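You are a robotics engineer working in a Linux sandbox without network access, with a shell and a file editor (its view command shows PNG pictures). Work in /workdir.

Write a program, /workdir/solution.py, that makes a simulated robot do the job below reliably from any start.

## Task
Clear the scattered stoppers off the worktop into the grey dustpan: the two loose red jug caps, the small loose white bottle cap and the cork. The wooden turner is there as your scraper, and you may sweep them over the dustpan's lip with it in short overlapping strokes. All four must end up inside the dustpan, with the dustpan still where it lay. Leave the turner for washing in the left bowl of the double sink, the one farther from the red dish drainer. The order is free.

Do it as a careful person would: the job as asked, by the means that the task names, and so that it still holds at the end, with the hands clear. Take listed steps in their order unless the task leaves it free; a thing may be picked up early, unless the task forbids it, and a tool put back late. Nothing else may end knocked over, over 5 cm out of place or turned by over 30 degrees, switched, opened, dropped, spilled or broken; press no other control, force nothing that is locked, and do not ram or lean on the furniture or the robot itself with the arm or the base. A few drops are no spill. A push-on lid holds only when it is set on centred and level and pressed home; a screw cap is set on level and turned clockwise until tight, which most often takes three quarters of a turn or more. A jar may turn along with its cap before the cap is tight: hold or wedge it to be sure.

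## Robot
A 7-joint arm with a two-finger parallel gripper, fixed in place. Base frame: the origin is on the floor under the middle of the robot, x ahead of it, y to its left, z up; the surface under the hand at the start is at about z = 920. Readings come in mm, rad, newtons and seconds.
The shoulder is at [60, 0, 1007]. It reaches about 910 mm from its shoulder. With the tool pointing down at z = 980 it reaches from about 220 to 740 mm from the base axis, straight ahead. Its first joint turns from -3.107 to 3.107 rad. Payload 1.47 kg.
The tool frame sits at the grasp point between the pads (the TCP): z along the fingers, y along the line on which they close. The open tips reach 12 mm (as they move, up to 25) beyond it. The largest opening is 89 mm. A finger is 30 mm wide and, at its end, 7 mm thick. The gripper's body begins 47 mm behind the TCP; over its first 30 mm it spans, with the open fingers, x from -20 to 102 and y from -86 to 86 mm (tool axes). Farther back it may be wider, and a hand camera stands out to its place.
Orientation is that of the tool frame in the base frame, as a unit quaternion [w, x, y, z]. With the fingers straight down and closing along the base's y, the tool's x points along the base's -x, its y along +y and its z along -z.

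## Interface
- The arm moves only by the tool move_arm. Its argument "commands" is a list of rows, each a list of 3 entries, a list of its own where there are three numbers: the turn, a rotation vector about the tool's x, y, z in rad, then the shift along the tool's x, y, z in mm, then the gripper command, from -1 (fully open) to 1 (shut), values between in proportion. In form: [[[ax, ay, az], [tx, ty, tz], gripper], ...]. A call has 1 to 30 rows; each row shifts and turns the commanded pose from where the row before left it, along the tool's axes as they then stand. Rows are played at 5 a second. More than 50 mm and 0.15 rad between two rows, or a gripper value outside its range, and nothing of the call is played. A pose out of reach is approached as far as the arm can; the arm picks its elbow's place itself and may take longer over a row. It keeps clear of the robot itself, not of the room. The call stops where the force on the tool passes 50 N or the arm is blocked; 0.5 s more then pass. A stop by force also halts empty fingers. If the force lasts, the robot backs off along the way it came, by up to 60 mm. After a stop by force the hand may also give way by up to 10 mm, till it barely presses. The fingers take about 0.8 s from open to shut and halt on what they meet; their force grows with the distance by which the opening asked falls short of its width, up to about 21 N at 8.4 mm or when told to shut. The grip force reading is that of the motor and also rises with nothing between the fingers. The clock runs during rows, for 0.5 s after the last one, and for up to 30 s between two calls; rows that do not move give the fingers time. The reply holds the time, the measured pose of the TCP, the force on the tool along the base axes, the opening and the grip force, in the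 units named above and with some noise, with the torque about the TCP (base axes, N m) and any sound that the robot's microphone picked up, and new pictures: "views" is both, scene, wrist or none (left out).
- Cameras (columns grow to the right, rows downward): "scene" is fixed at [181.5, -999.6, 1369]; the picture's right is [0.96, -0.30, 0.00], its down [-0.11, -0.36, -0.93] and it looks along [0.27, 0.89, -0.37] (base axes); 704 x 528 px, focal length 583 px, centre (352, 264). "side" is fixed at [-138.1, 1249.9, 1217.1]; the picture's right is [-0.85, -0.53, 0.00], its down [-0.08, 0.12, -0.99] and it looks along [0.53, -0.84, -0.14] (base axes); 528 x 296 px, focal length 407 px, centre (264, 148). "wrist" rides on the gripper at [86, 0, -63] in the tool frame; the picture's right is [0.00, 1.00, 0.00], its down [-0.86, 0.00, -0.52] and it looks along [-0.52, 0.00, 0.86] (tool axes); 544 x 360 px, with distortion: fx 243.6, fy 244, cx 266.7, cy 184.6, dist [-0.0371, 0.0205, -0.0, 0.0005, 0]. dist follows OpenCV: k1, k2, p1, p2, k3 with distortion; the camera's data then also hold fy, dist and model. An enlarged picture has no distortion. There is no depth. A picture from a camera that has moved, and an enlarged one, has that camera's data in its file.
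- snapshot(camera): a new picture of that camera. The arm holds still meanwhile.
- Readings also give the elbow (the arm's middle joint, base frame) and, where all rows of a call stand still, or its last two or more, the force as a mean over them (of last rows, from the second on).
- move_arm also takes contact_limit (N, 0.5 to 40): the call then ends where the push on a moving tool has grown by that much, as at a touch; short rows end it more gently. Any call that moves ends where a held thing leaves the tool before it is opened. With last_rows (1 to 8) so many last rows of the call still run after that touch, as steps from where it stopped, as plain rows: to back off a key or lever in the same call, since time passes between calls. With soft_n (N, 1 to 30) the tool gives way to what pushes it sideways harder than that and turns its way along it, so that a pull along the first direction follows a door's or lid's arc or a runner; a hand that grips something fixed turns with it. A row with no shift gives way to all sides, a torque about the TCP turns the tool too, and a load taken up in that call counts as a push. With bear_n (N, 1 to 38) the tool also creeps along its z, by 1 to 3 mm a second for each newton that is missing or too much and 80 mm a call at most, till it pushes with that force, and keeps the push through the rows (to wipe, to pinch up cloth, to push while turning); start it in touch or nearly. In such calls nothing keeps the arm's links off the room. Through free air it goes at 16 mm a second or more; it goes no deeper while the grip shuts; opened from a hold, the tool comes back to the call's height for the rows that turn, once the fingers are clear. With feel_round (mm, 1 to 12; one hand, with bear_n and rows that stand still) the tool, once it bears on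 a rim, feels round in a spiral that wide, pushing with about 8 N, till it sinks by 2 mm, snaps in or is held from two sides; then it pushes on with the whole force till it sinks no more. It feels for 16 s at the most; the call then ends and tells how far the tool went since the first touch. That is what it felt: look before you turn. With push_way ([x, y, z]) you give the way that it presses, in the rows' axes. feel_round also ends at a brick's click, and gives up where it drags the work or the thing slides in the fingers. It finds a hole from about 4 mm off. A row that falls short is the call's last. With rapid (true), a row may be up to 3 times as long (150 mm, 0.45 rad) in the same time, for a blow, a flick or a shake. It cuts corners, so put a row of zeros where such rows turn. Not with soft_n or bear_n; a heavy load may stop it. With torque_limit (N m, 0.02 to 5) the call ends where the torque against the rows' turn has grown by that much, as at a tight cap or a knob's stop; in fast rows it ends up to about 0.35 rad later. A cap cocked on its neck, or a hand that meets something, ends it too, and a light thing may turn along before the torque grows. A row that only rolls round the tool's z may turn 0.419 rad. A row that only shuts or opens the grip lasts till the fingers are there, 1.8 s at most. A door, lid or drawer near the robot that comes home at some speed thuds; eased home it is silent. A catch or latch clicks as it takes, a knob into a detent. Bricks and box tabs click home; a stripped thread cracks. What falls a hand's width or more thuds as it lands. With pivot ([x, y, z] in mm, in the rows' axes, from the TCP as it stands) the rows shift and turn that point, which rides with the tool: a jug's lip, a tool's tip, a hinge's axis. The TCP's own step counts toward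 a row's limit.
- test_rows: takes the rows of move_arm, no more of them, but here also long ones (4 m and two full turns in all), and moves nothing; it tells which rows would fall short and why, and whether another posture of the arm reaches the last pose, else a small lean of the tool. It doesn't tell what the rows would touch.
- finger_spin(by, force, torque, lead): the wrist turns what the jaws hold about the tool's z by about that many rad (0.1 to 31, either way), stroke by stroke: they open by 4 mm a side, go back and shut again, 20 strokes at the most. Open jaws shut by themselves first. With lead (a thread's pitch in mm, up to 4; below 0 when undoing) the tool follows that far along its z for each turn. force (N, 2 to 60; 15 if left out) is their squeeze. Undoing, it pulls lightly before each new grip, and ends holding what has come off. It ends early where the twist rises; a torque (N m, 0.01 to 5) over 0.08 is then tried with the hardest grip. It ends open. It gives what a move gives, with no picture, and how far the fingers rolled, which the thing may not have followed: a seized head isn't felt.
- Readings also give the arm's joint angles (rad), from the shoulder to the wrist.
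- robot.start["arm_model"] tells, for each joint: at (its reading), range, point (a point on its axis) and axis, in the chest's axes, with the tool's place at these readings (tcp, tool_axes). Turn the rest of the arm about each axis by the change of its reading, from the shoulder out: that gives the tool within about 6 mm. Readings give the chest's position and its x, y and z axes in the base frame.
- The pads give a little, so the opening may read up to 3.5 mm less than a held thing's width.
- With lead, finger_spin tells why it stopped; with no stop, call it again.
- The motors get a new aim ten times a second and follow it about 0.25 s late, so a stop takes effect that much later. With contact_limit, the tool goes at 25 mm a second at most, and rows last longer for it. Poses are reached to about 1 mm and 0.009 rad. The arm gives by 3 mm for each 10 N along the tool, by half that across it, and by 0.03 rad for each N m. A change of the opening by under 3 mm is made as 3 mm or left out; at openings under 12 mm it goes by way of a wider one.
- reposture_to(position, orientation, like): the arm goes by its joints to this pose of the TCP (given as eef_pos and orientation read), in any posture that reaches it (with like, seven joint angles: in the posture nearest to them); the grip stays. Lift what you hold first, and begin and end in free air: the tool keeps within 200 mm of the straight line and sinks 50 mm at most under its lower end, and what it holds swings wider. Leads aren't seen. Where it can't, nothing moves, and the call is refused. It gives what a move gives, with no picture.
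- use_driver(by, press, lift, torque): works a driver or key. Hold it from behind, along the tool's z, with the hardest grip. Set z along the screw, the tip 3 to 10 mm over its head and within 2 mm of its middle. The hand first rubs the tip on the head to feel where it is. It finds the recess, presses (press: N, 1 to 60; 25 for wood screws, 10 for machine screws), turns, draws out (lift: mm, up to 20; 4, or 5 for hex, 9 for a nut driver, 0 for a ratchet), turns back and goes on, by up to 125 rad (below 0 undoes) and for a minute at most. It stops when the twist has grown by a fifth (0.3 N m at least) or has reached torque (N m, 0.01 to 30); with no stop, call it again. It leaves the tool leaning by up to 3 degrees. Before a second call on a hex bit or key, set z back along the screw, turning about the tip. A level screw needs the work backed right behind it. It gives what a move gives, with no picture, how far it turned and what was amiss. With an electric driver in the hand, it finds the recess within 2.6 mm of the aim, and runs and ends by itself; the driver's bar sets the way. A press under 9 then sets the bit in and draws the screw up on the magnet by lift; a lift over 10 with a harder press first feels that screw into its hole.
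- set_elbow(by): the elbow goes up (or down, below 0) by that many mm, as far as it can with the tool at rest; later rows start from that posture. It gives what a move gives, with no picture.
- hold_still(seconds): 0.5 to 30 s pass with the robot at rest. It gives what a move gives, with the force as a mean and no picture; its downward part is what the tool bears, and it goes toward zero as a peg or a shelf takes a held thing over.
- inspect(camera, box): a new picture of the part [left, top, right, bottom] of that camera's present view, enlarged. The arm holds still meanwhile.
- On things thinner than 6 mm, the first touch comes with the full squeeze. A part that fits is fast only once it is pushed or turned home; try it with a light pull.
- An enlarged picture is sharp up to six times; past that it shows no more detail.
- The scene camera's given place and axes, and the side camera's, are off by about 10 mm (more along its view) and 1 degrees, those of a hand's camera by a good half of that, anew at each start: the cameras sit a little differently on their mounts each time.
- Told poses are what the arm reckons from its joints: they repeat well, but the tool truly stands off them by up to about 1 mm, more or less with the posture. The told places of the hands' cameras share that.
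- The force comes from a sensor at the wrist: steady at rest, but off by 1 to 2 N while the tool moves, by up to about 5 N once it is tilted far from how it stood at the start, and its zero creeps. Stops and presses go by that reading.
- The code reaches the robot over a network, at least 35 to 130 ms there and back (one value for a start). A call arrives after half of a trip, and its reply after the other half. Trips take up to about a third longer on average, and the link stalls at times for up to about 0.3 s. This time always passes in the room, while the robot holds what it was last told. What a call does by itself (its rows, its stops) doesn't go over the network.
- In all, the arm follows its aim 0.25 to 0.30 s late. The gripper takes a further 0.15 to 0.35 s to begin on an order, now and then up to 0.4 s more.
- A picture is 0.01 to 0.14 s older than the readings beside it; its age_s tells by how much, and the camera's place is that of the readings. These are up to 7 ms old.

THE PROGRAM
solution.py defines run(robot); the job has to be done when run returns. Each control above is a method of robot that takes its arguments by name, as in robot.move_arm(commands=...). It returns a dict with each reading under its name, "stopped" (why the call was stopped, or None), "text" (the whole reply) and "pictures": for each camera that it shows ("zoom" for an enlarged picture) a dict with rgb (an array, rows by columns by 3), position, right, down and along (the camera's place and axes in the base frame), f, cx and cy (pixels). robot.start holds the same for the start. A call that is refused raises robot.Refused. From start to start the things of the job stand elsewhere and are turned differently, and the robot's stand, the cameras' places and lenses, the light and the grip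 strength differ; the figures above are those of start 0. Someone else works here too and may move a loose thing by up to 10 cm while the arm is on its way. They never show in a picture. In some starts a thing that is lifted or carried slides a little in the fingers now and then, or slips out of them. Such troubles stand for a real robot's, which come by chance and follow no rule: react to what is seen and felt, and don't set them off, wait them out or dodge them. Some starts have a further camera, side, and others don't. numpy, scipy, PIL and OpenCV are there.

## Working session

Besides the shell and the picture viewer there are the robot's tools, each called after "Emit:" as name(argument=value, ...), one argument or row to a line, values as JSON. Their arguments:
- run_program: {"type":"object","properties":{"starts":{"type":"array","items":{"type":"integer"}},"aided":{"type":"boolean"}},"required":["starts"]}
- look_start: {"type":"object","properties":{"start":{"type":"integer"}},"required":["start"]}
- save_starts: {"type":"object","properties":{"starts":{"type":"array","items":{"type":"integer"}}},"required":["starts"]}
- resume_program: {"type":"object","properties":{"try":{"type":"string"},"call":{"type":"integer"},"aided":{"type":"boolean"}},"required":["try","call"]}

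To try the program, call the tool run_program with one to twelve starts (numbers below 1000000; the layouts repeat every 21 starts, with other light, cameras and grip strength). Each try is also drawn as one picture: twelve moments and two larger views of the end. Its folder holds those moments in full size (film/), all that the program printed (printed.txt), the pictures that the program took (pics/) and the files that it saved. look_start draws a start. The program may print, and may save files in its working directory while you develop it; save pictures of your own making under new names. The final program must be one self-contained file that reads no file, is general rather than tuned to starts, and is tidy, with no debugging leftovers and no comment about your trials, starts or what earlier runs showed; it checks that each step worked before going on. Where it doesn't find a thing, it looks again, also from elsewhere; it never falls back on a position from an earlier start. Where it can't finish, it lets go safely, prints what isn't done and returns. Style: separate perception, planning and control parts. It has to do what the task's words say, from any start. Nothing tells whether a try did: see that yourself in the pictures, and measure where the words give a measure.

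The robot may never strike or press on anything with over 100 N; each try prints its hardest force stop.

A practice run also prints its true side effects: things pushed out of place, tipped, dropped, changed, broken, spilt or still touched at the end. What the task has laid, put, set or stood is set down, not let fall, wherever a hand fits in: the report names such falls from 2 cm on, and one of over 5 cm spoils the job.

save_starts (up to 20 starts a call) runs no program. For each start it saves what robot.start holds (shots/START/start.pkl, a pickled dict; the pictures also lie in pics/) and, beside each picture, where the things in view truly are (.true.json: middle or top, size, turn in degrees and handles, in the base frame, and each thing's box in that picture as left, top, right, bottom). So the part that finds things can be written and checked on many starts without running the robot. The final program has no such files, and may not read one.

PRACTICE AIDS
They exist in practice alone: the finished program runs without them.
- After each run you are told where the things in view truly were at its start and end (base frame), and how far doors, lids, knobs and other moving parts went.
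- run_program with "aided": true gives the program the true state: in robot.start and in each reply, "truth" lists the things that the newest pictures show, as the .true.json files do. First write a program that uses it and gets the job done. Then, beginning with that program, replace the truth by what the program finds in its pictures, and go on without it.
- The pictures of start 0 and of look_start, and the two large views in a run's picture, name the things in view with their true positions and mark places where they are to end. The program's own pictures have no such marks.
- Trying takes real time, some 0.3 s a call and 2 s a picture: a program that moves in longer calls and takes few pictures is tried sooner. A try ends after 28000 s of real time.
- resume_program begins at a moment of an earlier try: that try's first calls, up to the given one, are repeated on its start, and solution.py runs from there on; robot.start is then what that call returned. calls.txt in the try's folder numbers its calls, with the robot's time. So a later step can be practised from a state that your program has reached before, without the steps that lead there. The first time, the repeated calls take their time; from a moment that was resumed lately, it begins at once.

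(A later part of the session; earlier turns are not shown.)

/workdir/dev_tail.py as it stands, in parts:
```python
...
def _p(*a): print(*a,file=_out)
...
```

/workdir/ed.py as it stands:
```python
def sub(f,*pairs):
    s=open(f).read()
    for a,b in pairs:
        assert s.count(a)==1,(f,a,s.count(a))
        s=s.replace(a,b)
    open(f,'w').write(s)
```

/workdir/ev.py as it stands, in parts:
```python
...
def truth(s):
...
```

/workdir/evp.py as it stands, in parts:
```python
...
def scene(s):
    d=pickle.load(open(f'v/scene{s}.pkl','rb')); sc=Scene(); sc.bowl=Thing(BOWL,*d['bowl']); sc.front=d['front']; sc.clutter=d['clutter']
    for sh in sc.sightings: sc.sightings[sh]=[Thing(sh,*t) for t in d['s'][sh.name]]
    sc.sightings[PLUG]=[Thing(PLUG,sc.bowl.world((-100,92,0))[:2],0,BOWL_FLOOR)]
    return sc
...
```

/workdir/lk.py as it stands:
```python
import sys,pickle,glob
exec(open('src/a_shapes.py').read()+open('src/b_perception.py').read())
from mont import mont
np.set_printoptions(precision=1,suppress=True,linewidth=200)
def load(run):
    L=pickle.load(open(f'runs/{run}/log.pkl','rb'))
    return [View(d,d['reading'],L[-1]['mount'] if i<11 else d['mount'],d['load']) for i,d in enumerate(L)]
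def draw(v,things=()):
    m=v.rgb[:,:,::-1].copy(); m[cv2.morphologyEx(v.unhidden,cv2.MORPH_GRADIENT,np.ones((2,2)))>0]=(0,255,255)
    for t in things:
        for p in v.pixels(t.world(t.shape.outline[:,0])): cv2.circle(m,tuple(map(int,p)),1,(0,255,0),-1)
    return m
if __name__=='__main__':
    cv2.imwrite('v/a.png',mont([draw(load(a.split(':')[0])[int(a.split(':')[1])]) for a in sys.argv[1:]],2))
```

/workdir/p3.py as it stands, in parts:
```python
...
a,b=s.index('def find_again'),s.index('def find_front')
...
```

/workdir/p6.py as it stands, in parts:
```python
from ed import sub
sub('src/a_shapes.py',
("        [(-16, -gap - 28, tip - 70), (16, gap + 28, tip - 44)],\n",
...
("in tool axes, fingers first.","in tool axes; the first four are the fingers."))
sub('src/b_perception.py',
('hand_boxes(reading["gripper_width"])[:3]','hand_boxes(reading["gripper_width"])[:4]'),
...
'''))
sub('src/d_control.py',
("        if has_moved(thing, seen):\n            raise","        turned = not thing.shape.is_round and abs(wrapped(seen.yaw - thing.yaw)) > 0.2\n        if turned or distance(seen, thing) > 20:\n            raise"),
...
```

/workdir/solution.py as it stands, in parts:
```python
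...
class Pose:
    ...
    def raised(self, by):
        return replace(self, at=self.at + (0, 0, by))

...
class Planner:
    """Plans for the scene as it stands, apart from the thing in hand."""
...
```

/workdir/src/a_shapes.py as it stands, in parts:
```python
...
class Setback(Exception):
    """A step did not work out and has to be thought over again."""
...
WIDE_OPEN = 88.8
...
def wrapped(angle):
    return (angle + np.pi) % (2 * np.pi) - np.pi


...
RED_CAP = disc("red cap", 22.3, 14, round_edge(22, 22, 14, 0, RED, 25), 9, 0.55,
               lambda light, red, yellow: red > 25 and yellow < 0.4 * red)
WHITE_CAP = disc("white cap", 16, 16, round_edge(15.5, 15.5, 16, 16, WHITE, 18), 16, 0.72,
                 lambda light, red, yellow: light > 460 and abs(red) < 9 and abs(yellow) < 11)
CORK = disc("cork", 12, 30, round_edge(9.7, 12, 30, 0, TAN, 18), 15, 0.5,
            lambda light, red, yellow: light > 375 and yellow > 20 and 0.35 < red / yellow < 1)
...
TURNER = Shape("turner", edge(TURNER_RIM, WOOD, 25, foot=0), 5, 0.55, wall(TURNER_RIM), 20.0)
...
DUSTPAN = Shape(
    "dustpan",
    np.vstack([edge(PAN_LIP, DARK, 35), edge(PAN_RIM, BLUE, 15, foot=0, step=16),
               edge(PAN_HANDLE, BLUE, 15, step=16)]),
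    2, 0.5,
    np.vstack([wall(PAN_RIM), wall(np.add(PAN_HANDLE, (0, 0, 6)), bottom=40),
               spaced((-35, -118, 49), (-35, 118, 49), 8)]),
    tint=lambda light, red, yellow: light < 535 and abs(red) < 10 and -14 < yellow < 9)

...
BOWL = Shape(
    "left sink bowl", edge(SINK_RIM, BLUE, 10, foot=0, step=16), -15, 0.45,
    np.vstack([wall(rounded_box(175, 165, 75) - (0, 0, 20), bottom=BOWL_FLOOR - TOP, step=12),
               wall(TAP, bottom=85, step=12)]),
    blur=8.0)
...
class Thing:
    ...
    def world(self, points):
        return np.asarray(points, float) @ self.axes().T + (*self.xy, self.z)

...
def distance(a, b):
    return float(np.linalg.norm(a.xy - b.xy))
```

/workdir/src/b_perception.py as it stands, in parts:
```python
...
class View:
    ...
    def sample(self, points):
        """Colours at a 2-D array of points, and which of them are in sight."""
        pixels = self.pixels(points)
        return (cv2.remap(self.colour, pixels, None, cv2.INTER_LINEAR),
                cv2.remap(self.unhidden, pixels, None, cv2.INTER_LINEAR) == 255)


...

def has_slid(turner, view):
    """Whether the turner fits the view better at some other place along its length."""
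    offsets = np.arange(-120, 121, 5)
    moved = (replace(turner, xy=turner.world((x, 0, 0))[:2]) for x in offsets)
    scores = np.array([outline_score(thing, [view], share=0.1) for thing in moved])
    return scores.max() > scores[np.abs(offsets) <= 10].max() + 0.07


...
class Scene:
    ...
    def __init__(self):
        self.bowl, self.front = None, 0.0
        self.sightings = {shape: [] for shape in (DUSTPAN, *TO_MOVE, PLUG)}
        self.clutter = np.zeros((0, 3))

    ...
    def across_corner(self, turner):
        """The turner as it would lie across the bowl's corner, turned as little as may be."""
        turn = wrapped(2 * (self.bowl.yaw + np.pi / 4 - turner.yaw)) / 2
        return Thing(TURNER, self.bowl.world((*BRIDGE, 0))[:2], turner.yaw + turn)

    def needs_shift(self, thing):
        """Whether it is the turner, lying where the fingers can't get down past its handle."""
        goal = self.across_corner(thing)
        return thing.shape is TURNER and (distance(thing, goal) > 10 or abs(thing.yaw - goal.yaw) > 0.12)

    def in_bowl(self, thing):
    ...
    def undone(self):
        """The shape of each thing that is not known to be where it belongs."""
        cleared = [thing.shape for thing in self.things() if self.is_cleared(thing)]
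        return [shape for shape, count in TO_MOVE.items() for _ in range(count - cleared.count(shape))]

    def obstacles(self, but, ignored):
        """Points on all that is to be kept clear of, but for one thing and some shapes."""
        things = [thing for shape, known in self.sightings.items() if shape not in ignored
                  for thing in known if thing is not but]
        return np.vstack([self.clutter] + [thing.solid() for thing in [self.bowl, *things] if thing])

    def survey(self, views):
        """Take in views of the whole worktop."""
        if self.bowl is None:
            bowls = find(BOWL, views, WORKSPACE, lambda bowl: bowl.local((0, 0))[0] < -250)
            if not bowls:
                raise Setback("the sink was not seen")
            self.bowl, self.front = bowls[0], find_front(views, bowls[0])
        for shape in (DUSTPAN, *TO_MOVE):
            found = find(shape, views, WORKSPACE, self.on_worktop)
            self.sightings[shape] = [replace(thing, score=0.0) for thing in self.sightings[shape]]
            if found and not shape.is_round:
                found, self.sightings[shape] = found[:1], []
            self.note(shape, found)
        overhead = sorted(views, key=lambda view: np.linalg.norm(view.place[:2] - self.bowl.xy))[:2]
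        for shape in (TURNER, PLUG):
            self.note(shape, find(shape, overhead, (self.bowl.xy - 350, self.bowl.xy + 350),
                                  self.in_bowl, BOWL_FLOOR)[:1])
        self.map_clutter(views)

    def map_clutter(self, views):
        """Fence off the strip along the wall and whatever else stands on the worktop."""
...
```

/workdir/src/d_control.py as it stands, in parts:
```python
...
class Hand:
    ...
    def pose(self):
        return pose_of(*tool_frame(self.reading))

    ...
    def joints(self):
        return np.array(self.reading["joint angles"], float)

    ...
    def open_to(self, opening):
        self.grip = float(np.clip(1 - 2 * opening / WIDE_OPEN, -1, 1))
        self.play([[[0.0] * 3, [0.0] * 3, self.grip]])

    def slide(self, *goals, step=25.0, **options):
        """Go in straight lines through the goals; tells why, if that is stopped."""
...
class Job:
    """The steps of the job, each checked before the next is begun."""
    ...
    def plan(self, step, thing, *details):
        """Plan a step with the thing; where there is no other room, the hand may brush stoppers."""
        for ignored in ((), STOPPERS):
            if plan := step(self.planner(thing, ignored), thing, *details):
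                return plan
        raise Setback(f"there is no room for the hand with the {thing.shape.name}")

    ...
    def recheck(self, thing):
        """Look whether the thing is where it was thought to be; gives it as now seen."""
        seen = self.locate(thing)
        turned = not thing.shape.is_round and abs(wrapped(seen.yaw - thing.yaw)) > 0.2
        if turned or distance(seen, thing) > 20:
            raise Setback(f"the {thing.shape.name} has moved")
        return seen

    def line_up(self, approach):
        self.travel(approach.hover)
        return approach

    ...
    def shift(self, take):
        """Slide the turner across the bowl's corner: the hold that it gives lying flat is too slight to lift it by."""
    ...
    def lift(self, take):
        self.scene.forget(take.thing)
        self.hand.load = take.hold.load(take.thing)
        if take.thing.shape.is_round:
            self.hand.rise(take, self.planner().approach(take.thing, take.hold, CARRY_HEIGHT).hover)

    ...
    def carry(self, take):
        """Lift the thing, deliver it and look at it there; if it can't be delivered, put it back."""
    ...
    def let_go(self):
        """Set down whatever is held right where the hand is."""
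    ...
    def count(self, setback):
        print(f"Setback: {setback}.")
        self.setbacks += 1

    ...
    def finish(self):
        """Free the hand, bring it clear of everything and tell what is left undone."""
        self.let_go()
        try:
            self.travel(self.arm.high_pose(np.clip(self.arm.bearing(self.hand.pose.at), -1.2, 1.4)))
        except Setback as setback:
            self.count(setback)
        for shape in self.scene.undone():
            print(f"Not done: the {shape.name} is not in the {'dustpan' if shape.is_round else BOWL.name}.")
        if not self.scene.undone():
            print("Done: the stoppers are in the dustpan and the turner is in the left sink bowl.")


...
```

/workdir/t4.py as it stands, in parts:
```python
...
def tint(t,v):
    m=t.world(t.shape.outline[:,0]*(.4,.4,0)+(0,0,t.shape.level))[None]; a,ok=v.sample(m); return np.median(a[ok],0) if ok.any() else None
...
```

Emit:
run_program(
  starts=[2,4,7,16],
)

```text
start 2: the program ran to its end; ended at 290 s after 185 calls; force stops 0; side effects: none; picture: runs/025_start2/film.png
truly, at the start (base frame, mm): lid middle [440.0, 200.0, 927.0], turned -90.0 degrees; dustpan middle [517.0, 556.0, 952.0], turned 152.0 degrees; lid middle [550.0, 130.0, 927.0], turned -90.0 degrees; lid middle [420.0, 90.0, 928.0], turned -90.0 degrees; bottle cork middle [549.0, 62.0, 935.0], turned -163.0 degrees; wooden turner middle [529.0, -64.0, 923.0], turned -116.0 degrees; left sink bowl top [642.0, -379.0, 705.0], turned -90.0 degrees
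truly, at the end (base frame, mm): lid middle [432.0, 539.0, 931.0], turned -63.0 degrees; dustpan middle [517.0, 556.0, 952.0], turned 152.0 degrees; lid middle [468.0, 584.0, 931.0], turned -79.0 degrees; lid middle [472.0, 514.0, 932.0], turned -133.0 degrees; bottle cork middle [482.0, 637.0, 935.0], turned -179.0 degrees; wooden turner middle [601.0, -379.0, 708.0], turned -46.0 degrees; left sink bowl top [642.0, -379.0, 705.0], turned -90.0 degrees
truly, parts that move: cutlery cupboard right drawer slides from 0 (shut) to 420 (open) mm: 0 at the start, 0 to 0 on the way, 0 at the end; cutlery cupboard left drawer slides from 0 (shut) to 420 (open) mm: 0 at the start, 0 to 0 on the way, 0 at the end; spray bottle trigger turns from 0 (shut) to 20 (open) degrees: -0 at the start, -0 to -0 on the way, -0 at the end; tap spout turns from 0 (shut) to 80 (open) degrees: 0 at the start, 0 to 0 on the way, 0 at the end; sink cupboard left door turns from 0 (shut) to 105 (open) degrees: 0 at the start, 0 to 0 on the way, 0 at the end; tap lever turns from 0 (shut) to 28 (open) degrees: 0 at the start, 0 to 0 on the way, 0 at the end
Done: the stoppers are in the dustpan and the turner is in the left sink bowl.

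start 4: the program ran to its end; ended at 272 s after 173 calls; force stops 0; side effects: none; picture: runs/025_start4/film.png
truly, at the start (base frame, mm): lid middle [390.0, 200.0, 927.0], turned -90.0 degrees; dustpan middle [476.0, 460.0, 952.0], turned -25.0 degrees; lid middle [500.0, 130.0, 927.0], turned -90.0 degrees; lid middle [370.0, 90.0, 928.0], turned -90.0 degrees; bottle cork middle [491.0, 246.0, 935.0], turned -178.0 degrees; wooden turner middle [531.0, -76.0, 923.0], turned -70.0 degrees; left sink bowl top [592.0, -379.0, 705.0], turned -90.0 degrees
truly, at the end (base frame, mm): lid middle [519.0, 399.0, 931.0], turned -81.0 degrees; dustpan middle [476.0, 460.0, 952.0], turned -25.0 degrees; lid middle [528.0, 477.0, 931.0], turned -60.0 degrees; lid middle [466.0, 401.0, 932.0], turned -102.0 degrees; bottle cork middle [524.0, 354.0, 935.0], turned -176.0 degrees; wooden turner middle [573.0, -378.0, 708.0], turned -46.0 degrees; left sink bowl top [592.0, -379.0, 705.0], turned -90.0 degrees
truly, parts that move: spray bottle trigger turns from 0 (shut) to 20 (open) degrees: -0 at the start, -0 to -0 on the way, -0 at the end; cutlery cupboard right drawer slides from 0 (shut) to 420 (open) mm: 0 at the start, 0 to 0 on the way, 0 at the end; cutlery cupboard left drawer slides from 0 (shut) to 420 (open) mm: 0 at the start, 0 to 0 on the way, 0 at the end; tap spout turns from 0 (shut) to 80 (open) degrees: 0 at the start, 0 to 0 on the way, 0 at the end; tap lever turns from 0 (shut) to 28 (open) degrees: 0 at the start, 0 to 0 on the way, 0 at the end
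Done: the stoppers are in the dustpan and the turner is in the left sink bowl.

start 7: the program ran to its end; ended at 336 s after 213 calls; force stops 0; side effects: none; picture: runs/025_start7/film.png
truly, at the start (base frame, mm): lid middle [170.0, 453.0, 927.0], turned -45.0 degrees; dustpan middle [12.0, 728.0, 952.0], turned -104.0 degrees; lid middle [297.0, 481.0, 927.0], turned -45.0 degrees; lid middle [233.0, 361.0, 928.0], turned -45.0 degrees; bottle cork middle [105.0, 491.0, 935.0], turned 105.0 degrees; wooden turner middle [541.0, 448.0, 923.0], turned 134.0 degrees; left sink bowl top [722.0, 187.0, 705.0], turned -45.0 degrees
truly, at the end (base frame, mm): lid middle [32.0, 657.0, 931.0], turned -49.0 degrees; dustpan middle [12.0, 728.0, 952.0], turned -104.0 degrees; lid middle [-44.0, 661.0, 931.0], turned 35.0 degrees; lid middle [-51.0, 714.0, 932.0], turned -10.0 degrees; bottle cork middle [76.0, 669.0, 935.0], turned 105.0 degrees; wooden turner middle [705.0, 170.0, 708.0], turned -179.0 degrees; left sink bowl top [722.0, 187.0, 705.0], turned -45.0 degrees
truly, parts that move: cutlery cupboard right drawer slides from 0 (shut) to 420 (open) mm: 0 at the start, 0 to 0 on the way, 0 at the end; cutlery cupboard left drawer slides from 0 (shut) to 420 (open) mm: 0 at the start, 0 to 0 on the way, 0 at the end; tap spout turns from 0 (shut) to 80 (open) degrees: 0 at the start, 0 to 0 on the way, 0 at the end; tap lever turns from 0 (shut) to 28 (open) degrees: 0 at the start, 0 to 0 on the way, 0 at the end
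Setback: the cork is not where it was expected.
Done: the stoppers are in the dustpan and the turner is in the left sink bowl.

start 16: the program ran to its end; ended at 289 s after 178 calls; force stops 0; side effects: none; picture: runs/025_start16/film.png
truly, at the start (base frame, mm): lid middle [170.0, 453.0, 927.0], turned -45.0 degrees; dustpan middle [13.0, 683.0, 952.0], turned -98.0 degrees; lid middle [297.0, 481.0, 927.0], turned -45.0 degrees; lid middle [233.0, 361.0, 928.0], turned -45.0 degrees; bottle cork middle [266.0, 405.0, 935.0], turned 21.0 degrees; wooden turner middle [516.0, 375.0, 923.0], turned -76.0 degrees; left sink bowl top [722.0, 187.0, 705.0], turned -45.0 degrees
truly, at the end (base frame, mm): lid middle [-32.0, 624.0, 931.0], turned -23.0 degrees; dustpan middle [13.0, 683.0, 952.0], turned -98.0 degrees; lid middle [44.0, 614.0, 931.0], turned 24.0 degrees; lid middle [-44.0, 675.0, 932.0], turned -10.0 degrees; bottle cork middle [50.0, 659.0, 935.0], turned 0.0 degrees; wooden turner middle [695.0, 154.0, 708.0], turned 0.0 degrees; left sink bowl top [722.0, 187.0, 705.0], turned -45.0 degrees
truly, parts that move: cutlery cupboard right drawer slides from 0 (shut) to 420 (open) mm: 0 at the start, 0 to 0 on the way, 0 at the end; tap spout turns from 0 (shut) to 80 (open) degrees: 0 at the start, 0 to 0 on the way, 0 at the end; sink cupboard left door turns from 0 (shut) to 105 (open) degrees: 0 at the start, 0 to 0 on the way, 0 at the end; tap lever turns from 0 (shut) to 28 (open) degrees: 0 at the start, 0 to 0 on the way, 0 at the end
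Done: the stoppers are in the dustpan and the turner is in the left sink bowl.
```

```bash
cd /workdir && for d in runs/025_*; do echo $d; sed -n '/LAID/,$p' $d/out.txt | grep -E "cor|SETB|survey" | cut -c1-230; done
```

```text
runs/025_start16
survey lef(723,185,45) 0.78 dus(15,685,-98) 0.83 red(171,456) 0.94 red(298,484) 0.93 whi(236,364) 0.94 cor(272,414) 0.58 tur(518,377,14) 0.88 sin(591,183) 0.89
review #23 red(171,456) 0.94 -> red(171,455) 0.98 | red(299,483) 0.96 whi(235,364) 0.91 cor(265,414) 0.60
review #26 red(299,483) 0.96 -> red(299,483) 0.98 | whi(236,364) 0.92 cor(273,414) 0.95
review #29 whi(236,364) 0.92 -> whi(236,363) 0.99 | cor(273,415) 0.72
review #32 cor(273,415) 0.72 -> cor(272,412) 0.87 |
  lower cork L0 lee 16 h -2.8 dxy [0.4 0.1] F [-0.2, -0.2, 0.6] w 49.8 t 205.3 
  lower cork L0 lee 13 h 3.2 dxy [-0.3 -0.1] F [0.1, -0.4, 1.0] w 23.6 t 220.2 
review #34 cor(50,663) 1.00 -> NONE | red(-34,621) 0.98 red(45,610) 0.79 whi(-46,674) 0.98
review #35 cor(50,663) 1.00 -> cor(51,665) 0.78 | red(45,616) 0.99 red(-33,626) 0.98 whi(-44,678) 0.98
review #41 dus(15,685,-98) 0.62 -> dus(15,685,-98) 0.90 | red(46,616) 0.98 red(-32,626) 0.98 whi(-43,678) 0.98 cor(53,663) 0.77
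runs/025_start2
survey lef(642,-378,-0) 0.76 dus(514,560,152) 0.87 red(440,203) 0.92 red(550,134) 0.89 whi(421,92) 0.95 cor(546,67) 0.59 tur(531,-61,-26) 0.94 sin(546,-287) 0.96
review #23 red(440,203) 0.92 -> red(440,202) 0.98 | red(551,132) 0.98 whi(421,92) 0.89 cor(546,67) 0.59
review #26 red(551,132) 0.98 -> red(550,133) 0.99 | whi(420,92) 0.95 cor(545,71) 0.86
review #29 whi(420,92) 0.95 -> whi(421,92) 0.99 | cor(545,71) 0.86
review #32 cor(545,71) 0.86 -> cor(548,73) 0.70 |
  lower cork L20 lee 16 h -2.9 dxy [ 0.5 -0.4] F [-0.7, -0.6, 0.6] w 49.7 t 200.9 
  lower cork L20 lee 16 h 4.0 dxy [0.2 0.2] F [-0.3, -0.4, 0.7] w 35.6 t 218.8 
review #34 cor(485,640) 1.00 -> cor(480,645) 0.77 | red(466,584) 0.97 red(429,539) 0.96 whi(471,513) 1.00
review #40 dus(514,559,152) 0.87 -> dus(514,559,152) 0.86 | red(467,588) 0.99 red(430,542) 0.97 whi(472,516) 1.00 cor(480,643) 0.87
runs/025_start4
survey lef(594,-379,-1) 0.72 dus(475,459,-24) 0.87 red(389,200) 0.92 red(500,130) 0.90 whi(370,89) 0.96 cor(492,249) 0.52 tur(531,-76,20) 0.94 sin(493,-289) 0.95
review #23 red(389,200) 0.92 -> red(389,199) 0.99 | red(499,129) 0.96 whi(370,90) 0.96 cor(492,249) 0.52
review #25 red(518,398) 1.00 -> red(517,398) 0.98 | cor(492,249) 0.52
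review #26 red(499,129) 0.96 -> red(499,130) 0.99 | whi(371,90) 0.95 cor(492,249) 0.52
review #29 whi(371,90) 0.95 -> whi(370,90) 0.97 | cor(492,249) 0.52
review #31 whi(466,401) 1.00 -> whi(464,400) 0.98 | red(527,478) 1.00 red(518,399) 1.00 cor(491,254) 0.70
review #32 cor(491,254) 0.70 -> cor(491,248) 0.81 | red(516,400) 0.82 whi(464,402) 0.95
  lower cork L0 lee 16 h -2.7 dxy [-0.8  0.3] F [0.5, 0.0, 0.4] w 49.6 t 192.9 
  lower cork L0 lee 12 h 3.9 dxy [-0.3  0.4] F [0.0, -0.1, 0.3] w 23.7 t 205.9 
review #34 cor(524,354) 1.00 -> cor(523,353) 0.86 | red(527,478) 1.00 red(518,398) 0.99 whi(464,399) 0.99
review #40 dus(475,459,-24) 0.87 -> dus(475,459,-24) 0.89 | red(528,478) 0.99 red(520,399) 0.98 whi(465,400) 1.00 cor(523,354) 0.73
runs/025_start7
survey lef(719,183,45) 0.78 dus(11,727,-104) 0.90 red(168,453) 0.95 red(295,481) 0.93 whi(233,361) 0.94 cor(-149,555) 0.58 cor(100,490) 0.53 tur(539,448,-136) 0.92 sin(587,180) 0.91
review #28 red(-45,662) 1.00 -> red(-44,659) 0.97 | red(36,653) 0.89 cor(-149,555) 0.58
review #31 whi(-52,713) 1.00 -> whi(-52,712) 0.99 | red(-46,657) 0.98 red(36,653) 0.89 cor(-149,555) 0.58
review #32 cor(-149,555) 0.58 -> NONE | red(-46,657) 0.98 whi(-52,712) 0.99
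SETBACK #32 the cork is not where it was expected t 199.0
survey lef(719,183,45) 0.78 dus(10,727,-104) 0.88 red(28,658) 0.96 red(-50,663) 0.95 whi(-55,716) 0.91 cor(101,489) 0.59 tur(705,170,-89) 0.93 sin(588,180) 0.90
review #49 cor(101,489) 0.59 -> cor(101,494) 0.76 | red(28,658) 0.96
  lower cork L0 lee 16 h -2.8 dxy [-0.2  0.5] F [-0.3, -0.5, 0.6] w 49.9 t 305.9 
  lower cork L0 lee 13 h 3.2 dxy [ 0.2 -0. ] F [-0.4, -0.2, 0.3] w 23.2 t 322.5 
review #51 cor(74,669) 1.00 -> cor(77,669) 0.64 | red(-52,659) 0.98 red(27,654) 0.83 whi(-55,716) 0.91
review #52 dus(10,727,-104) 0.72 -> dus(10,727,-104) 0.90 | red(-47,661) 0.99 red(31,656) 0.98 whi(-53,714) 0.97 cor(81,669) 0.74
```

```bash
cd /workdir && export OMP_NUM_THREADS=1 && cat > t12.py <<'EOF'
from ev import truth
import ev
from lk import *
import re
R={s.name:[] for s in (RED_CAP,WHITE_CAP,CORK,DUSTPAN)}; SH={s.name:s for s in (RED_CAP,WHITE_CAP,CORK,DUSTPAN)}; sc={}
for d in sorted(glob.glob('runs/02[0-4]_*')):
    s=int(d.split('start')[1]); V=load(d[5:])[:11]; G=truth(s)
    for sh,T in G.items():
        if sh.name in R:
            for t in T:
                t=Thing(SH[sh.name],t.xy,t.yaw)
                middle=t.world(t.shape.solid*(.4,.4,0)+(0,0,t.shape.level))[None]
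                m=[np.median(val[ok],axis=0) for val,ok in (v.sample(middle) for v in V) if ok.mean()>.5]
                R[sh.name].append((s,len(m),sum(bool(t.shape.tint(*x)) for x in m),*np.median(m,axis=0)))
    l=[l for l in open(d+'/out.txt') if l.startswith('survey')][0]
    seen=set()
    for n,x in re.findall(r'(\w{3})\([^)]*\) (\S+)',l):
        if n not in seen or n=='red': sc.setdefault(n,[]).append(float(x))
        seen.add(n)
for n,r in R.items():
    r=np.array(r); print(n,'min',r[:,1:].min(0),'max',r[:,1:].max(0),'mean',r[:,3:].mean(0),'sd',r[:,3:].std(0),'few',[(int(x[0]),int(x[1]),int(x[2])) for x in r if x[2]<=1 or x[2]<x[1]/2])
for n,x in sc.items(): print(n,np.sort(x)[:5]*100)
EOF
python t12.py
```

```text
red cap min [  3.    3.  431.8  53.8  -8.8] max [  7.    7.  495.2 110.    0.1] mean [450.9  87.9  -3.7] sd [10.7  9.   2. ] few []
white cap min [  1.    1.  536.4  -5.2  -3.3] max [  4.    4.  558.6   3.9   3.8] mean [550.4  -1.2   0.7] sd [6.5 2.2 1.5] few [(4, 1, 1)]
cork min [  3.    3.  424.5  16.9  30.6] max [  6.    6.  500.8  28.1  41.3] mean [472.1  21.9  36.6] sd [16.7  2.8  2.4] few []
dustpan min [  2.    2.  441.6  -4.5  -5.7] max [  6.    6.  497.9   6.    2.4] mean [463.6  -0.3  -1.6] sd [12.6  2.6  2. ] few []
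lef [69. 70. 70. 71. 72.]
dus [68. 69. 70. 80. 81.]
red [82. 83. 85. 85. 86.]
whi [90. 90. 90. 91. 91.]
cor [72. 73. 76. 78. 78.]
tur [86. 86. 87. 87. 88.]
sin [84. 85. 86. 87. 87.]
```

```bash
cd /workdir && export OMP_NUM_THREADS=1 && cat > p7.py <<'EOF'
from ed import sub
sub('src/a_shapes.py',
("light > 460 and abs(red) < 9 and","light > 460 and abs(red) < 12 and"),
("TAN, 18), 15, 0.5,","TAN, 18), 15, 0.45,"),
("light < 535 and abs(red) < 10 and","light < 535 and abs(red) < 12 and"))
sub('src/b_perception.py',
("        self.bowl, self.front = None, 0.0\n","        self.bowl, self.front, self.first_pan = None, 0.0, None\n"),
("        self.map_clutter(views)\n\n","        self.first_pan = self.first_pan or self.pan\n        self.map_clutter(views)\n\n"),
('''def has_slid(''','''def differs(a, b, by, turn):
    """Whether two sightings are farther apart, or turned more, than that."""
    return distance(a, b) > by or not a.shape.is_round and abs(wrapped(a.yaw - b.yaw)) > turn


def has_slid('''),
('''        goal = self.across_corner(thing)
        return thing.shape is TURNER and (distance(thing, goal) > 10 or abs(thing.yaw - goal.yaw) > 0.12)
''','''        return thing.shape is TURNER and differs(thing, self.across_corner(thing), 10, 0.12)
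'''))
sub('src/d_control.py',
("        turned = not thing.shape.is_round and abs(wrapped(seen.yaw - thing.yaw)) > 0.2\n        if turned or distance(seen, thing) > 20:\n","        if differs(seen, thing, 20, 0.2):\n"),
('''        for shape in self.scene.undone():
            print(f"Not done: the {shape.name} is not in the {'dustpan' if shape.is_round else BOWL.name}.")
        if not self.scene.undone():
            print("Done: the stoppers are in the dustpan and the turner is in the left sink bowl.")
''','''        faults = self.scene.faults()
        for fault in faults:
            print(f"Not done: {fault}.")
        if not faults:
            print("Done: the stoppers are in the dustpan and the turner is in the left sink bowl.")
'''))
sub('src/b_perception.py',
('''    def obstacles(self''','''    def faults(self):
        """What keeps the job from being done, in words."""
        faults = [f"the {shape.name} is not in the {(DUSTPAN if shape.is_round else BOWL).name}"
                  for shape in self.undone()]
        if self.pan and differs(self.pan, self.first_pan, 50, np.radians(30)):
            faults.append("the dustpan is not where it lay")
        return faults

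    def obstacles(self'''))
EOF
python p7.py; cat > dev_x3.py <<'EOF'

_work=Job.work
def _work2(job):
    job.survey(); hand=job.hand
    far=hand.joints.copy(); far[1]=2.0; far[3]=0.0; far[5]=-2.5; far[0]=3.3
    try: hand.robot.reposture_to(position=[1500,0,1300],orientation=[0,0,1,0])
    except hand.robot.Refused as e: _p('REFUSED',e)
    # a delivery that always fails: the thing has to be put back
    deliver=Job.deliver
    def bad(j,take):
        if take.thing.shape.is_round: j.line_up(j.plan(Planner.put,take.thing,take.hold))
        else: j.hand.slide(j.hand.pose.raised(10))
        raise Setback('practice')
    Job.deliver=bad
    job.shift(job.take(job.scene.sightings[TURNER][0]))
    for shape in (RED_CAP,TURNER):
        hand.open_to(WIDE_OPEN)
        try: job.carry(job.take(job.scene.sightings[shape][0]))
        except Setback as s: job.count(s)
    Job.deliver=deliver
    # emergency set-down
    take=job.take(job.scene.sightings[WHITE_CAP][0]); job.lift(take); _p('LETGO from',hand.pose.at); job.let_go(); _p('LETGO done',hand.pose.at,hand.opening)
    _work(job)
Job.work=_work2
EOF
cat src/*.py dev_tail.py dev_x3.py > solution.py && python -c "import solution"; rm -f out.txt
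```

```text
(no output)
```

Emit:
run_program(
  starts=[15,8],
)

```text
start 15: the program ran to its end; ended at 333 s after 215 calls; force stops 0; side effects: none; picture: runs/026_start15/film.png
truly, at the start (base frame, mm): lid middle [170.0, 453.0, 927.0], turned -45.0 degrees; dustpan middle [-13.0, 765.0, 952.0], turned 36.0 degrees; lid middle [297.0, 481.0, 927.0], turned -45.0 degrees; lid middle [233.0, 361.0, 928.0], turned -45.0 degrees; bottle cork middle [239.0, 603.0, 935.0], turned 40.0 degrees; wooden turner middle [479.0, 433.0, 923.0], turned -128.0 degrees; left sink bowl top [722.0, 187.0, 705.0], turned -45.0 degrees
truly, at the end (base frame, mm): lid middle [50.0, 767.0, 931.0], turned -6.0 degrees; dustpan middle [-13.0, 765.0, 952.0], turned 36.0 degrees; lid middle [36.0, 827.0, 931.0], turned -15.0 degrees; lid middle [-6.0, 865.0, 932.0], turned -40.0 degrees; bottle cork middle [55.0, 723.0, 939.0], turned 58.0 degrees; wooden turner middle [705.0, 168.0, 708.0], turned -180.0 degrees; left sink bowl top [722.0, 187.0, 705.0], turned -45.0 degrees
truly, parts that move: tap spout turns from 0 (shut) to 80 (open) degrees: 0 at the start, 0 to 0 on the way, 0 at the end; tap lever turns from 0 (shut) to 28 (open) degrees: 0 at the start, 0 to 0 on the way, 0 at the end
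Setback: practice.
Setback: practice.
Setback: practice.
Setback: the red cap was put back.
Setback: practice.
Setback: practice.
Setback: practice.
Setback: the turner was put back.
Done: the stoppers are in the dustpan and the turner is in the left sink bowl.

start 8: the program ran to its end; ended at 312 s after 207 calls; force stops 0; side effects: none; picture: runs/026_start8/film.png
truly, at the start (base frame, mm): lid middle [440.0, 200.0, 927.0], turned -90.0 degrees; dustpan middle [466.0, 490.0, 952.0], turned -178.0 degrees; lid middle [550.0, 130.0, 927.0], turned -90.0 degrees; lid middle [420.0, 90.0, 928.0], turned -90.0 degrees; bottle cork middle [695.0, 430.0, 935.0], turned 84.0 degrees; wooden turner middle [694.0, -69.0, 923.0], turned 164.0 degrees; left sink bowl top [643.0, -379.0, 705.0], turned -90.0 degrees
truly, at the end (base frame, mm): lid middle [401.0, 525.0, 931.0], turned -92.0 degrees; dustpan middle [466.0, 490.0, 952.0], turned -178.0 degrees; lid middle [402.0, 448.0, 931.0], turned -52.0 degrees; lid middle [447.0, 546.0, 932.0], turned -70.0 degrees; bottle cork middle [452.0, 434.0, 939.0], turned 6.0 degrees; wooden turner middle [624.0, -360.0, 708.0], turned 135.0 degrees
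truly, parts that move: spray bottle trigger turns from 0 (shut) to 20 (open) degrees: -0 at the start, -0 to -0 on the way, -0 at the end; cutlery cupboard right drawer slides from 0 (shut) to 420 (open) mm: 0 at the start, 0 to 0 on the way, 0 at the end; tap spout turns from 0 (shut) to 80 (open) degrees: 0 at the start, 0 to 0 on the way, 0 at the end; cutlery cupboard left drawer slides from 0 (shut) to 420 (open) mm: 0 at the start, 0 to 0 on the way, 0 at the end; sink cupboard left door turns from 0 (shut) to 105 (open) degrees: 0 at the start, 0 to 0 on the way, 0 at the end; tap lever turns from 0 (shut) to 28 (open) degrees: 0 at the start, 0 to 0 on the way, 0 at the end
Setback: practice.
Setback: practice.
Setback: practice.
Setback: the red cap was put back.
Setback: practice.
Setback: practice.
Setback: practice.
Setback: the turner was put back.
Done: the stoppers are in the dustpan and the turner is in the left sink bowl.
```

```bash
cd /workdir && python brief.py 026; grep -hE "REFUSED|LETGO" runs/026_*/out.txt
```

```text
start8 SURVEY (#11 tur d0 0.84) [#13 practice t 84.7] [#13 practice t 85.5] [#13 practice t 87.7] r/L0/lee16/h-0.3/w44.8 [#13 the red cap was put back t 99.3] [#15 practice t 114.5] [#15 practice t 116.0] [#15 practice t 117.6] t/L0/lee10/h-2.1/w19.6 [#15 the turner was put back t 129.8] r/L0/lee16/h3.8/w44.8 r/L0/lee16/h3.7/w44.0 w/L10/lee14/h3.3/w31.2 c/L25/lee16/h3.4/w23.6 (#29 tur d0 0.84) t/L0/lee16/h-0.3/w19.6
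start15 SURVEY TAKE:t h-1.3 [#13 practice t 81.2] [#13 practice t 82.0] [#13 practice t 82.9] r/L20/lee16/h1.3/w44.8 [#13 the red cap was put back t 96.7] [#15 practice t 113.9] [#15 practice t 115.5] [#15 practice t 117.1] t/L0/lee10/h-2.0/w19.6 [#15 the turner was put back t 129.1] r/L20/lee15/h5.0/w43.9 r/L35/lee16/h5.3/w44.5 (#23 whi d7 0.99) w/L50/lee9/h5.4/w30.8 TAKE:c h-1.5 c/L10/lee7/h5.4/w23.2 (#29 tur d0 0.81) t/L0/lee16/h0.7/w19.6
REFUSED it found no way there; nothing moved
LETGO from [224.7 348.1 997.4]
LETGO done [225.5 347.9 997.9] 45.5
REFUSED it found no way there; nothing moved
LETGO from [424.1  90.7 997.8]
LETGO done [423.7  90.7 998.2] 45.6
```

```bash
cd /workdir && cat src/*.py > /tmp/s.py && awk 'length>100{print NR": "length}' /tmp/s.py | wc -l; awk 'length>100{print FILENAME":"FNR": "$0}' src/*.py; python -m pyflakes /tmp/s.py 2>&1 | head; python - <<'EOF'
import re,collections
s=open('/tmp/s.py').read()
c=collections.Counter(re.findall(r'\b[A-Za-z_]\w*\b',s))
for n in set(re.findall(r'def (\w+)',s))|set(re.findall(r'^([A-Z_]+) =',s,re.M)):
    if c[n]<2: print('unused',n)
EOF
```

```text
51
src/b_perception.py:73:         keys, marks = sift.detectAndCompute(cv2.cvtColor(view.rgb, cv2.COLOR_RGB2GRAY), view.unhidden)
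src/b_perception.py:81:         good = [m[0] for m in best_two if len(m) == 2 and m[0].distance < min(0.7 * m[1].distance, 250)]
src/b_perception.py:122:         return cv2.fillConvexPoly(np.zeros(self.xy.shape[:2], np.uint8), cv2.convexHull(cells), 1) > 0
src/b_perception.py:127:         return change(mask.astype(np.uint8), cv2.getStructuringElement(cv2.MORPH_ELLIPSE, (size, size))) > 0
src/b_perception.py:207:         spot = cv2.GaussianBlur(values @ shape.outline[0, 3].astype(np.float32), (0, 0), 0.35 * radius)
src/b_perception.py:223:     votes, yaws = (spot_votes if shape.is_round else edge_votes)(shape, views, grid, z + shape.level)
src/b_perception.py:224:     peaks = (votes == ndimage.maximum_filter(votes, int(24 / grid.step))) & (votes > 0.2 * votes.max())
src/b_perception.py:226:     guesses = (Thing(shape, xy, yaw, z) for xy, yaw in zip(grid.xy[peaks][order], yaws[peaks][order]))
src/b_perception.py:229:     return distinct(sorted((fit for fit in fits if fit.score >= shape.min_score), key=lambda fit: -fit.score))
src/b_perception.py:242:     """A large thing in a close view, or None.  As only a part may show, its known place counts more."""
src/b_perception.py:266:     x, y = np.meshgrid(np.arange(bowl.local((0, 0))[0] + 100, -200, 2.0), np.arange(-300, 900, 10.0))
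src/b_perception.py:311:         self.sightings[thing.shape] = [other for other in self.sightings[thing.shape] if other is not thing]
src/b_perception.py:323:         return -15 < self.depth(thing.xy) < BACK_STRIP + 15 and (spans or not self.over_sink(thing.xy))
src/b_perception.py:342:         return self.in_bowl(thing) if thing.shape is TURNER else self.pan is not None and self.in_pan(thing)
src/b_perception.py:345:         return [thing for shape, count in TO_MOVE.items() for thing in self.sightings[shape][:count]]
src/b_perception.py:355:         return [shape for shape, count in TO_MOVE.items() for _ in range(count - cleared.count(shape))]
src/b_perception.py:369:         return np.vstack([self.clutter] + [thing.solid() for thing in [self.bowl, *things] if thing])
src/b_perception.py:397:         standing = off_colour(views, grid, (depth > 25) & (depth < BACK_STRIP + 100) & ~self.over_sink(grid.xy))
src/b_perception.py:401:         self.clutter = np.array([(x, y, z) for x, y in fence for z in np.arange(TOP, TOP + TALL + 1, 20)])
src/b_perception.py:404:         """Take in a close view of the subject and the stoppers by it; gives it as now seen, or None."""
src/c_planning.py:85:             error = np.r_[(pose.at - at) / 300, Rotation.from_matrix(pose.axes @ axes.T).as_rotvec()]
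src/c_planning.py:110:         return replace(pose, at=self.around(self.bearing(pose.at), radius, max(height, pose.at[2] - TOP)))
src/c_planning.py:120:     poses = [arm.high_pose(bearing, *stands[(index + count // 2) % 2]) for index, bearing in enumerate(bearings)]
src/c_planning.py:163:         return [off_rim, self.end.raised(off_rim.at[2] - self.end.at[2]), self.end.raised(NEAR_HEIGHT)]
src/c_planning.py:187:             gap = min(gap, self.tree.query(load @ axes.T + at, distance_upper_bound=WAY_MARGIN)[0].min())
src/c_planning.py:203:         for at, width in [(end.at, opening), (above.at, opening), ((above.at + hover.at) / 2, opening),
src/c_planning.py:219:                     and all(self.arm.solve(pose) is not None for pose in (approach.hover, approach.end))):
src/c_planning.py:224:         """Groups of (cost, thing, hold), the plainest first; a group's holds suit the same places."""
src/c_planning.py:227:             return [[(2 * abs(aside), thing, Hold(lean, ahead + aside)) for aside in np.radians(range(-105, 106, 15))]
src/c_planning.py:235:         """Free spots on the pan's floor as (cost, xy); those that leave room for the rest cost least."""
src/c_planning.py:236:         others = [other for other in self.scene.things() if other.shape.is_round and other is not thing]
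src/c_planning.py:240:             if all(np.linalg.norm(xy - other.xy) > (thing.shape.width + other.shape.width) / 2 + 6 for other in others):
src/c_planning.py:246:             return [(cost + 1.5 * abs(aside), Thing(thing.shape, xy, self.arm.bearing(xy) + aside - hold.turn), hold)
src/c_planning.py:247:                     for (cost, xy), aside in product(self.pan_spots(thing), np.radians(range(-80, 81, 20)))]
src/c_planning.py:249:                  Thing(TURNER, self.scene.bowl.world((x, y, 0))[:2], thing.yaw + turn, BOWL_FLOOR), hold)
src/c_planning.py:250:                 for x, y in product(range(-60, 41, 20), repeat=2) for turn in np.radians(range(-90, 91, 15))]
src/c_planning.py:261:         between = [Pose(a.at + share * (b.at - a.at), a.heading + share * (b.heading - a.heading), a.lean)
src/c_planning.py:263:         return min(min(self.arm.slack(pose), self.clearance(pose.at, pose.axes, opening, load)) for pose in between)
src/c_planning.py:266:         """A way to the corner on which the turner can't tip into the bowl; it is raised only if it must be."""
src/c_planning.py:270:             via = Thing(TURNER, (turner.xy + dock.xy) / 2 + aside * left, turner.yaw + share * (goal.yaw - turner.yaw))
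src/c_planning.py:271:             stops = [(turner, height), (via, height), (dock, height), (dock, SKIM), (goal, SKIM), (goal, 0.0)]
src/c_planning.py:297:         return next((pose for pose in poses if self.arm.slack(pose) > 8 and self.arm.solve(pose) is not None
src/c_planning.py:301:         """The cost of a straight move in joint space: lack of room, and a long fall under a load."""
src/c_planning.py:306:                       self.tree.query(self.arm.links(points), distance_upper_bound=100)[0].min() - 60)
src/c_planning.py:313:         """Joint angles to pass through to the goal: straight if there is room, else higher or closer in."""
src/c_planning.py:317:         detours = [[self.arm.solve(self.arm.drawn_in(pose, radius, height)) for pose in (start, goal)]
src/c_planning.py:320:         for index, detour in enumerate([[]] + [d for d in detours if all(via is not None for via in d)]):
src/d_control.py:53:                 rows.append([(turn / count).tolist(), (axes.T @ (goal.at - at) / count).tolist(), self.grip])
src/d_control.py:68:                 self.reading = self.robot.reposture_to(position=at.tolist(), orientation=[w, x, y, z],
src/d_control.py:187:         """Slide the turner across the bowl's corner: the hold that it gives lying flat is too slight to lift it by."""
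src/d_control.py:241:         """Lift the thing, deliver it and look at it there; if it can't be delivered, put it back."""
python3.13: No module named pyflakes
```

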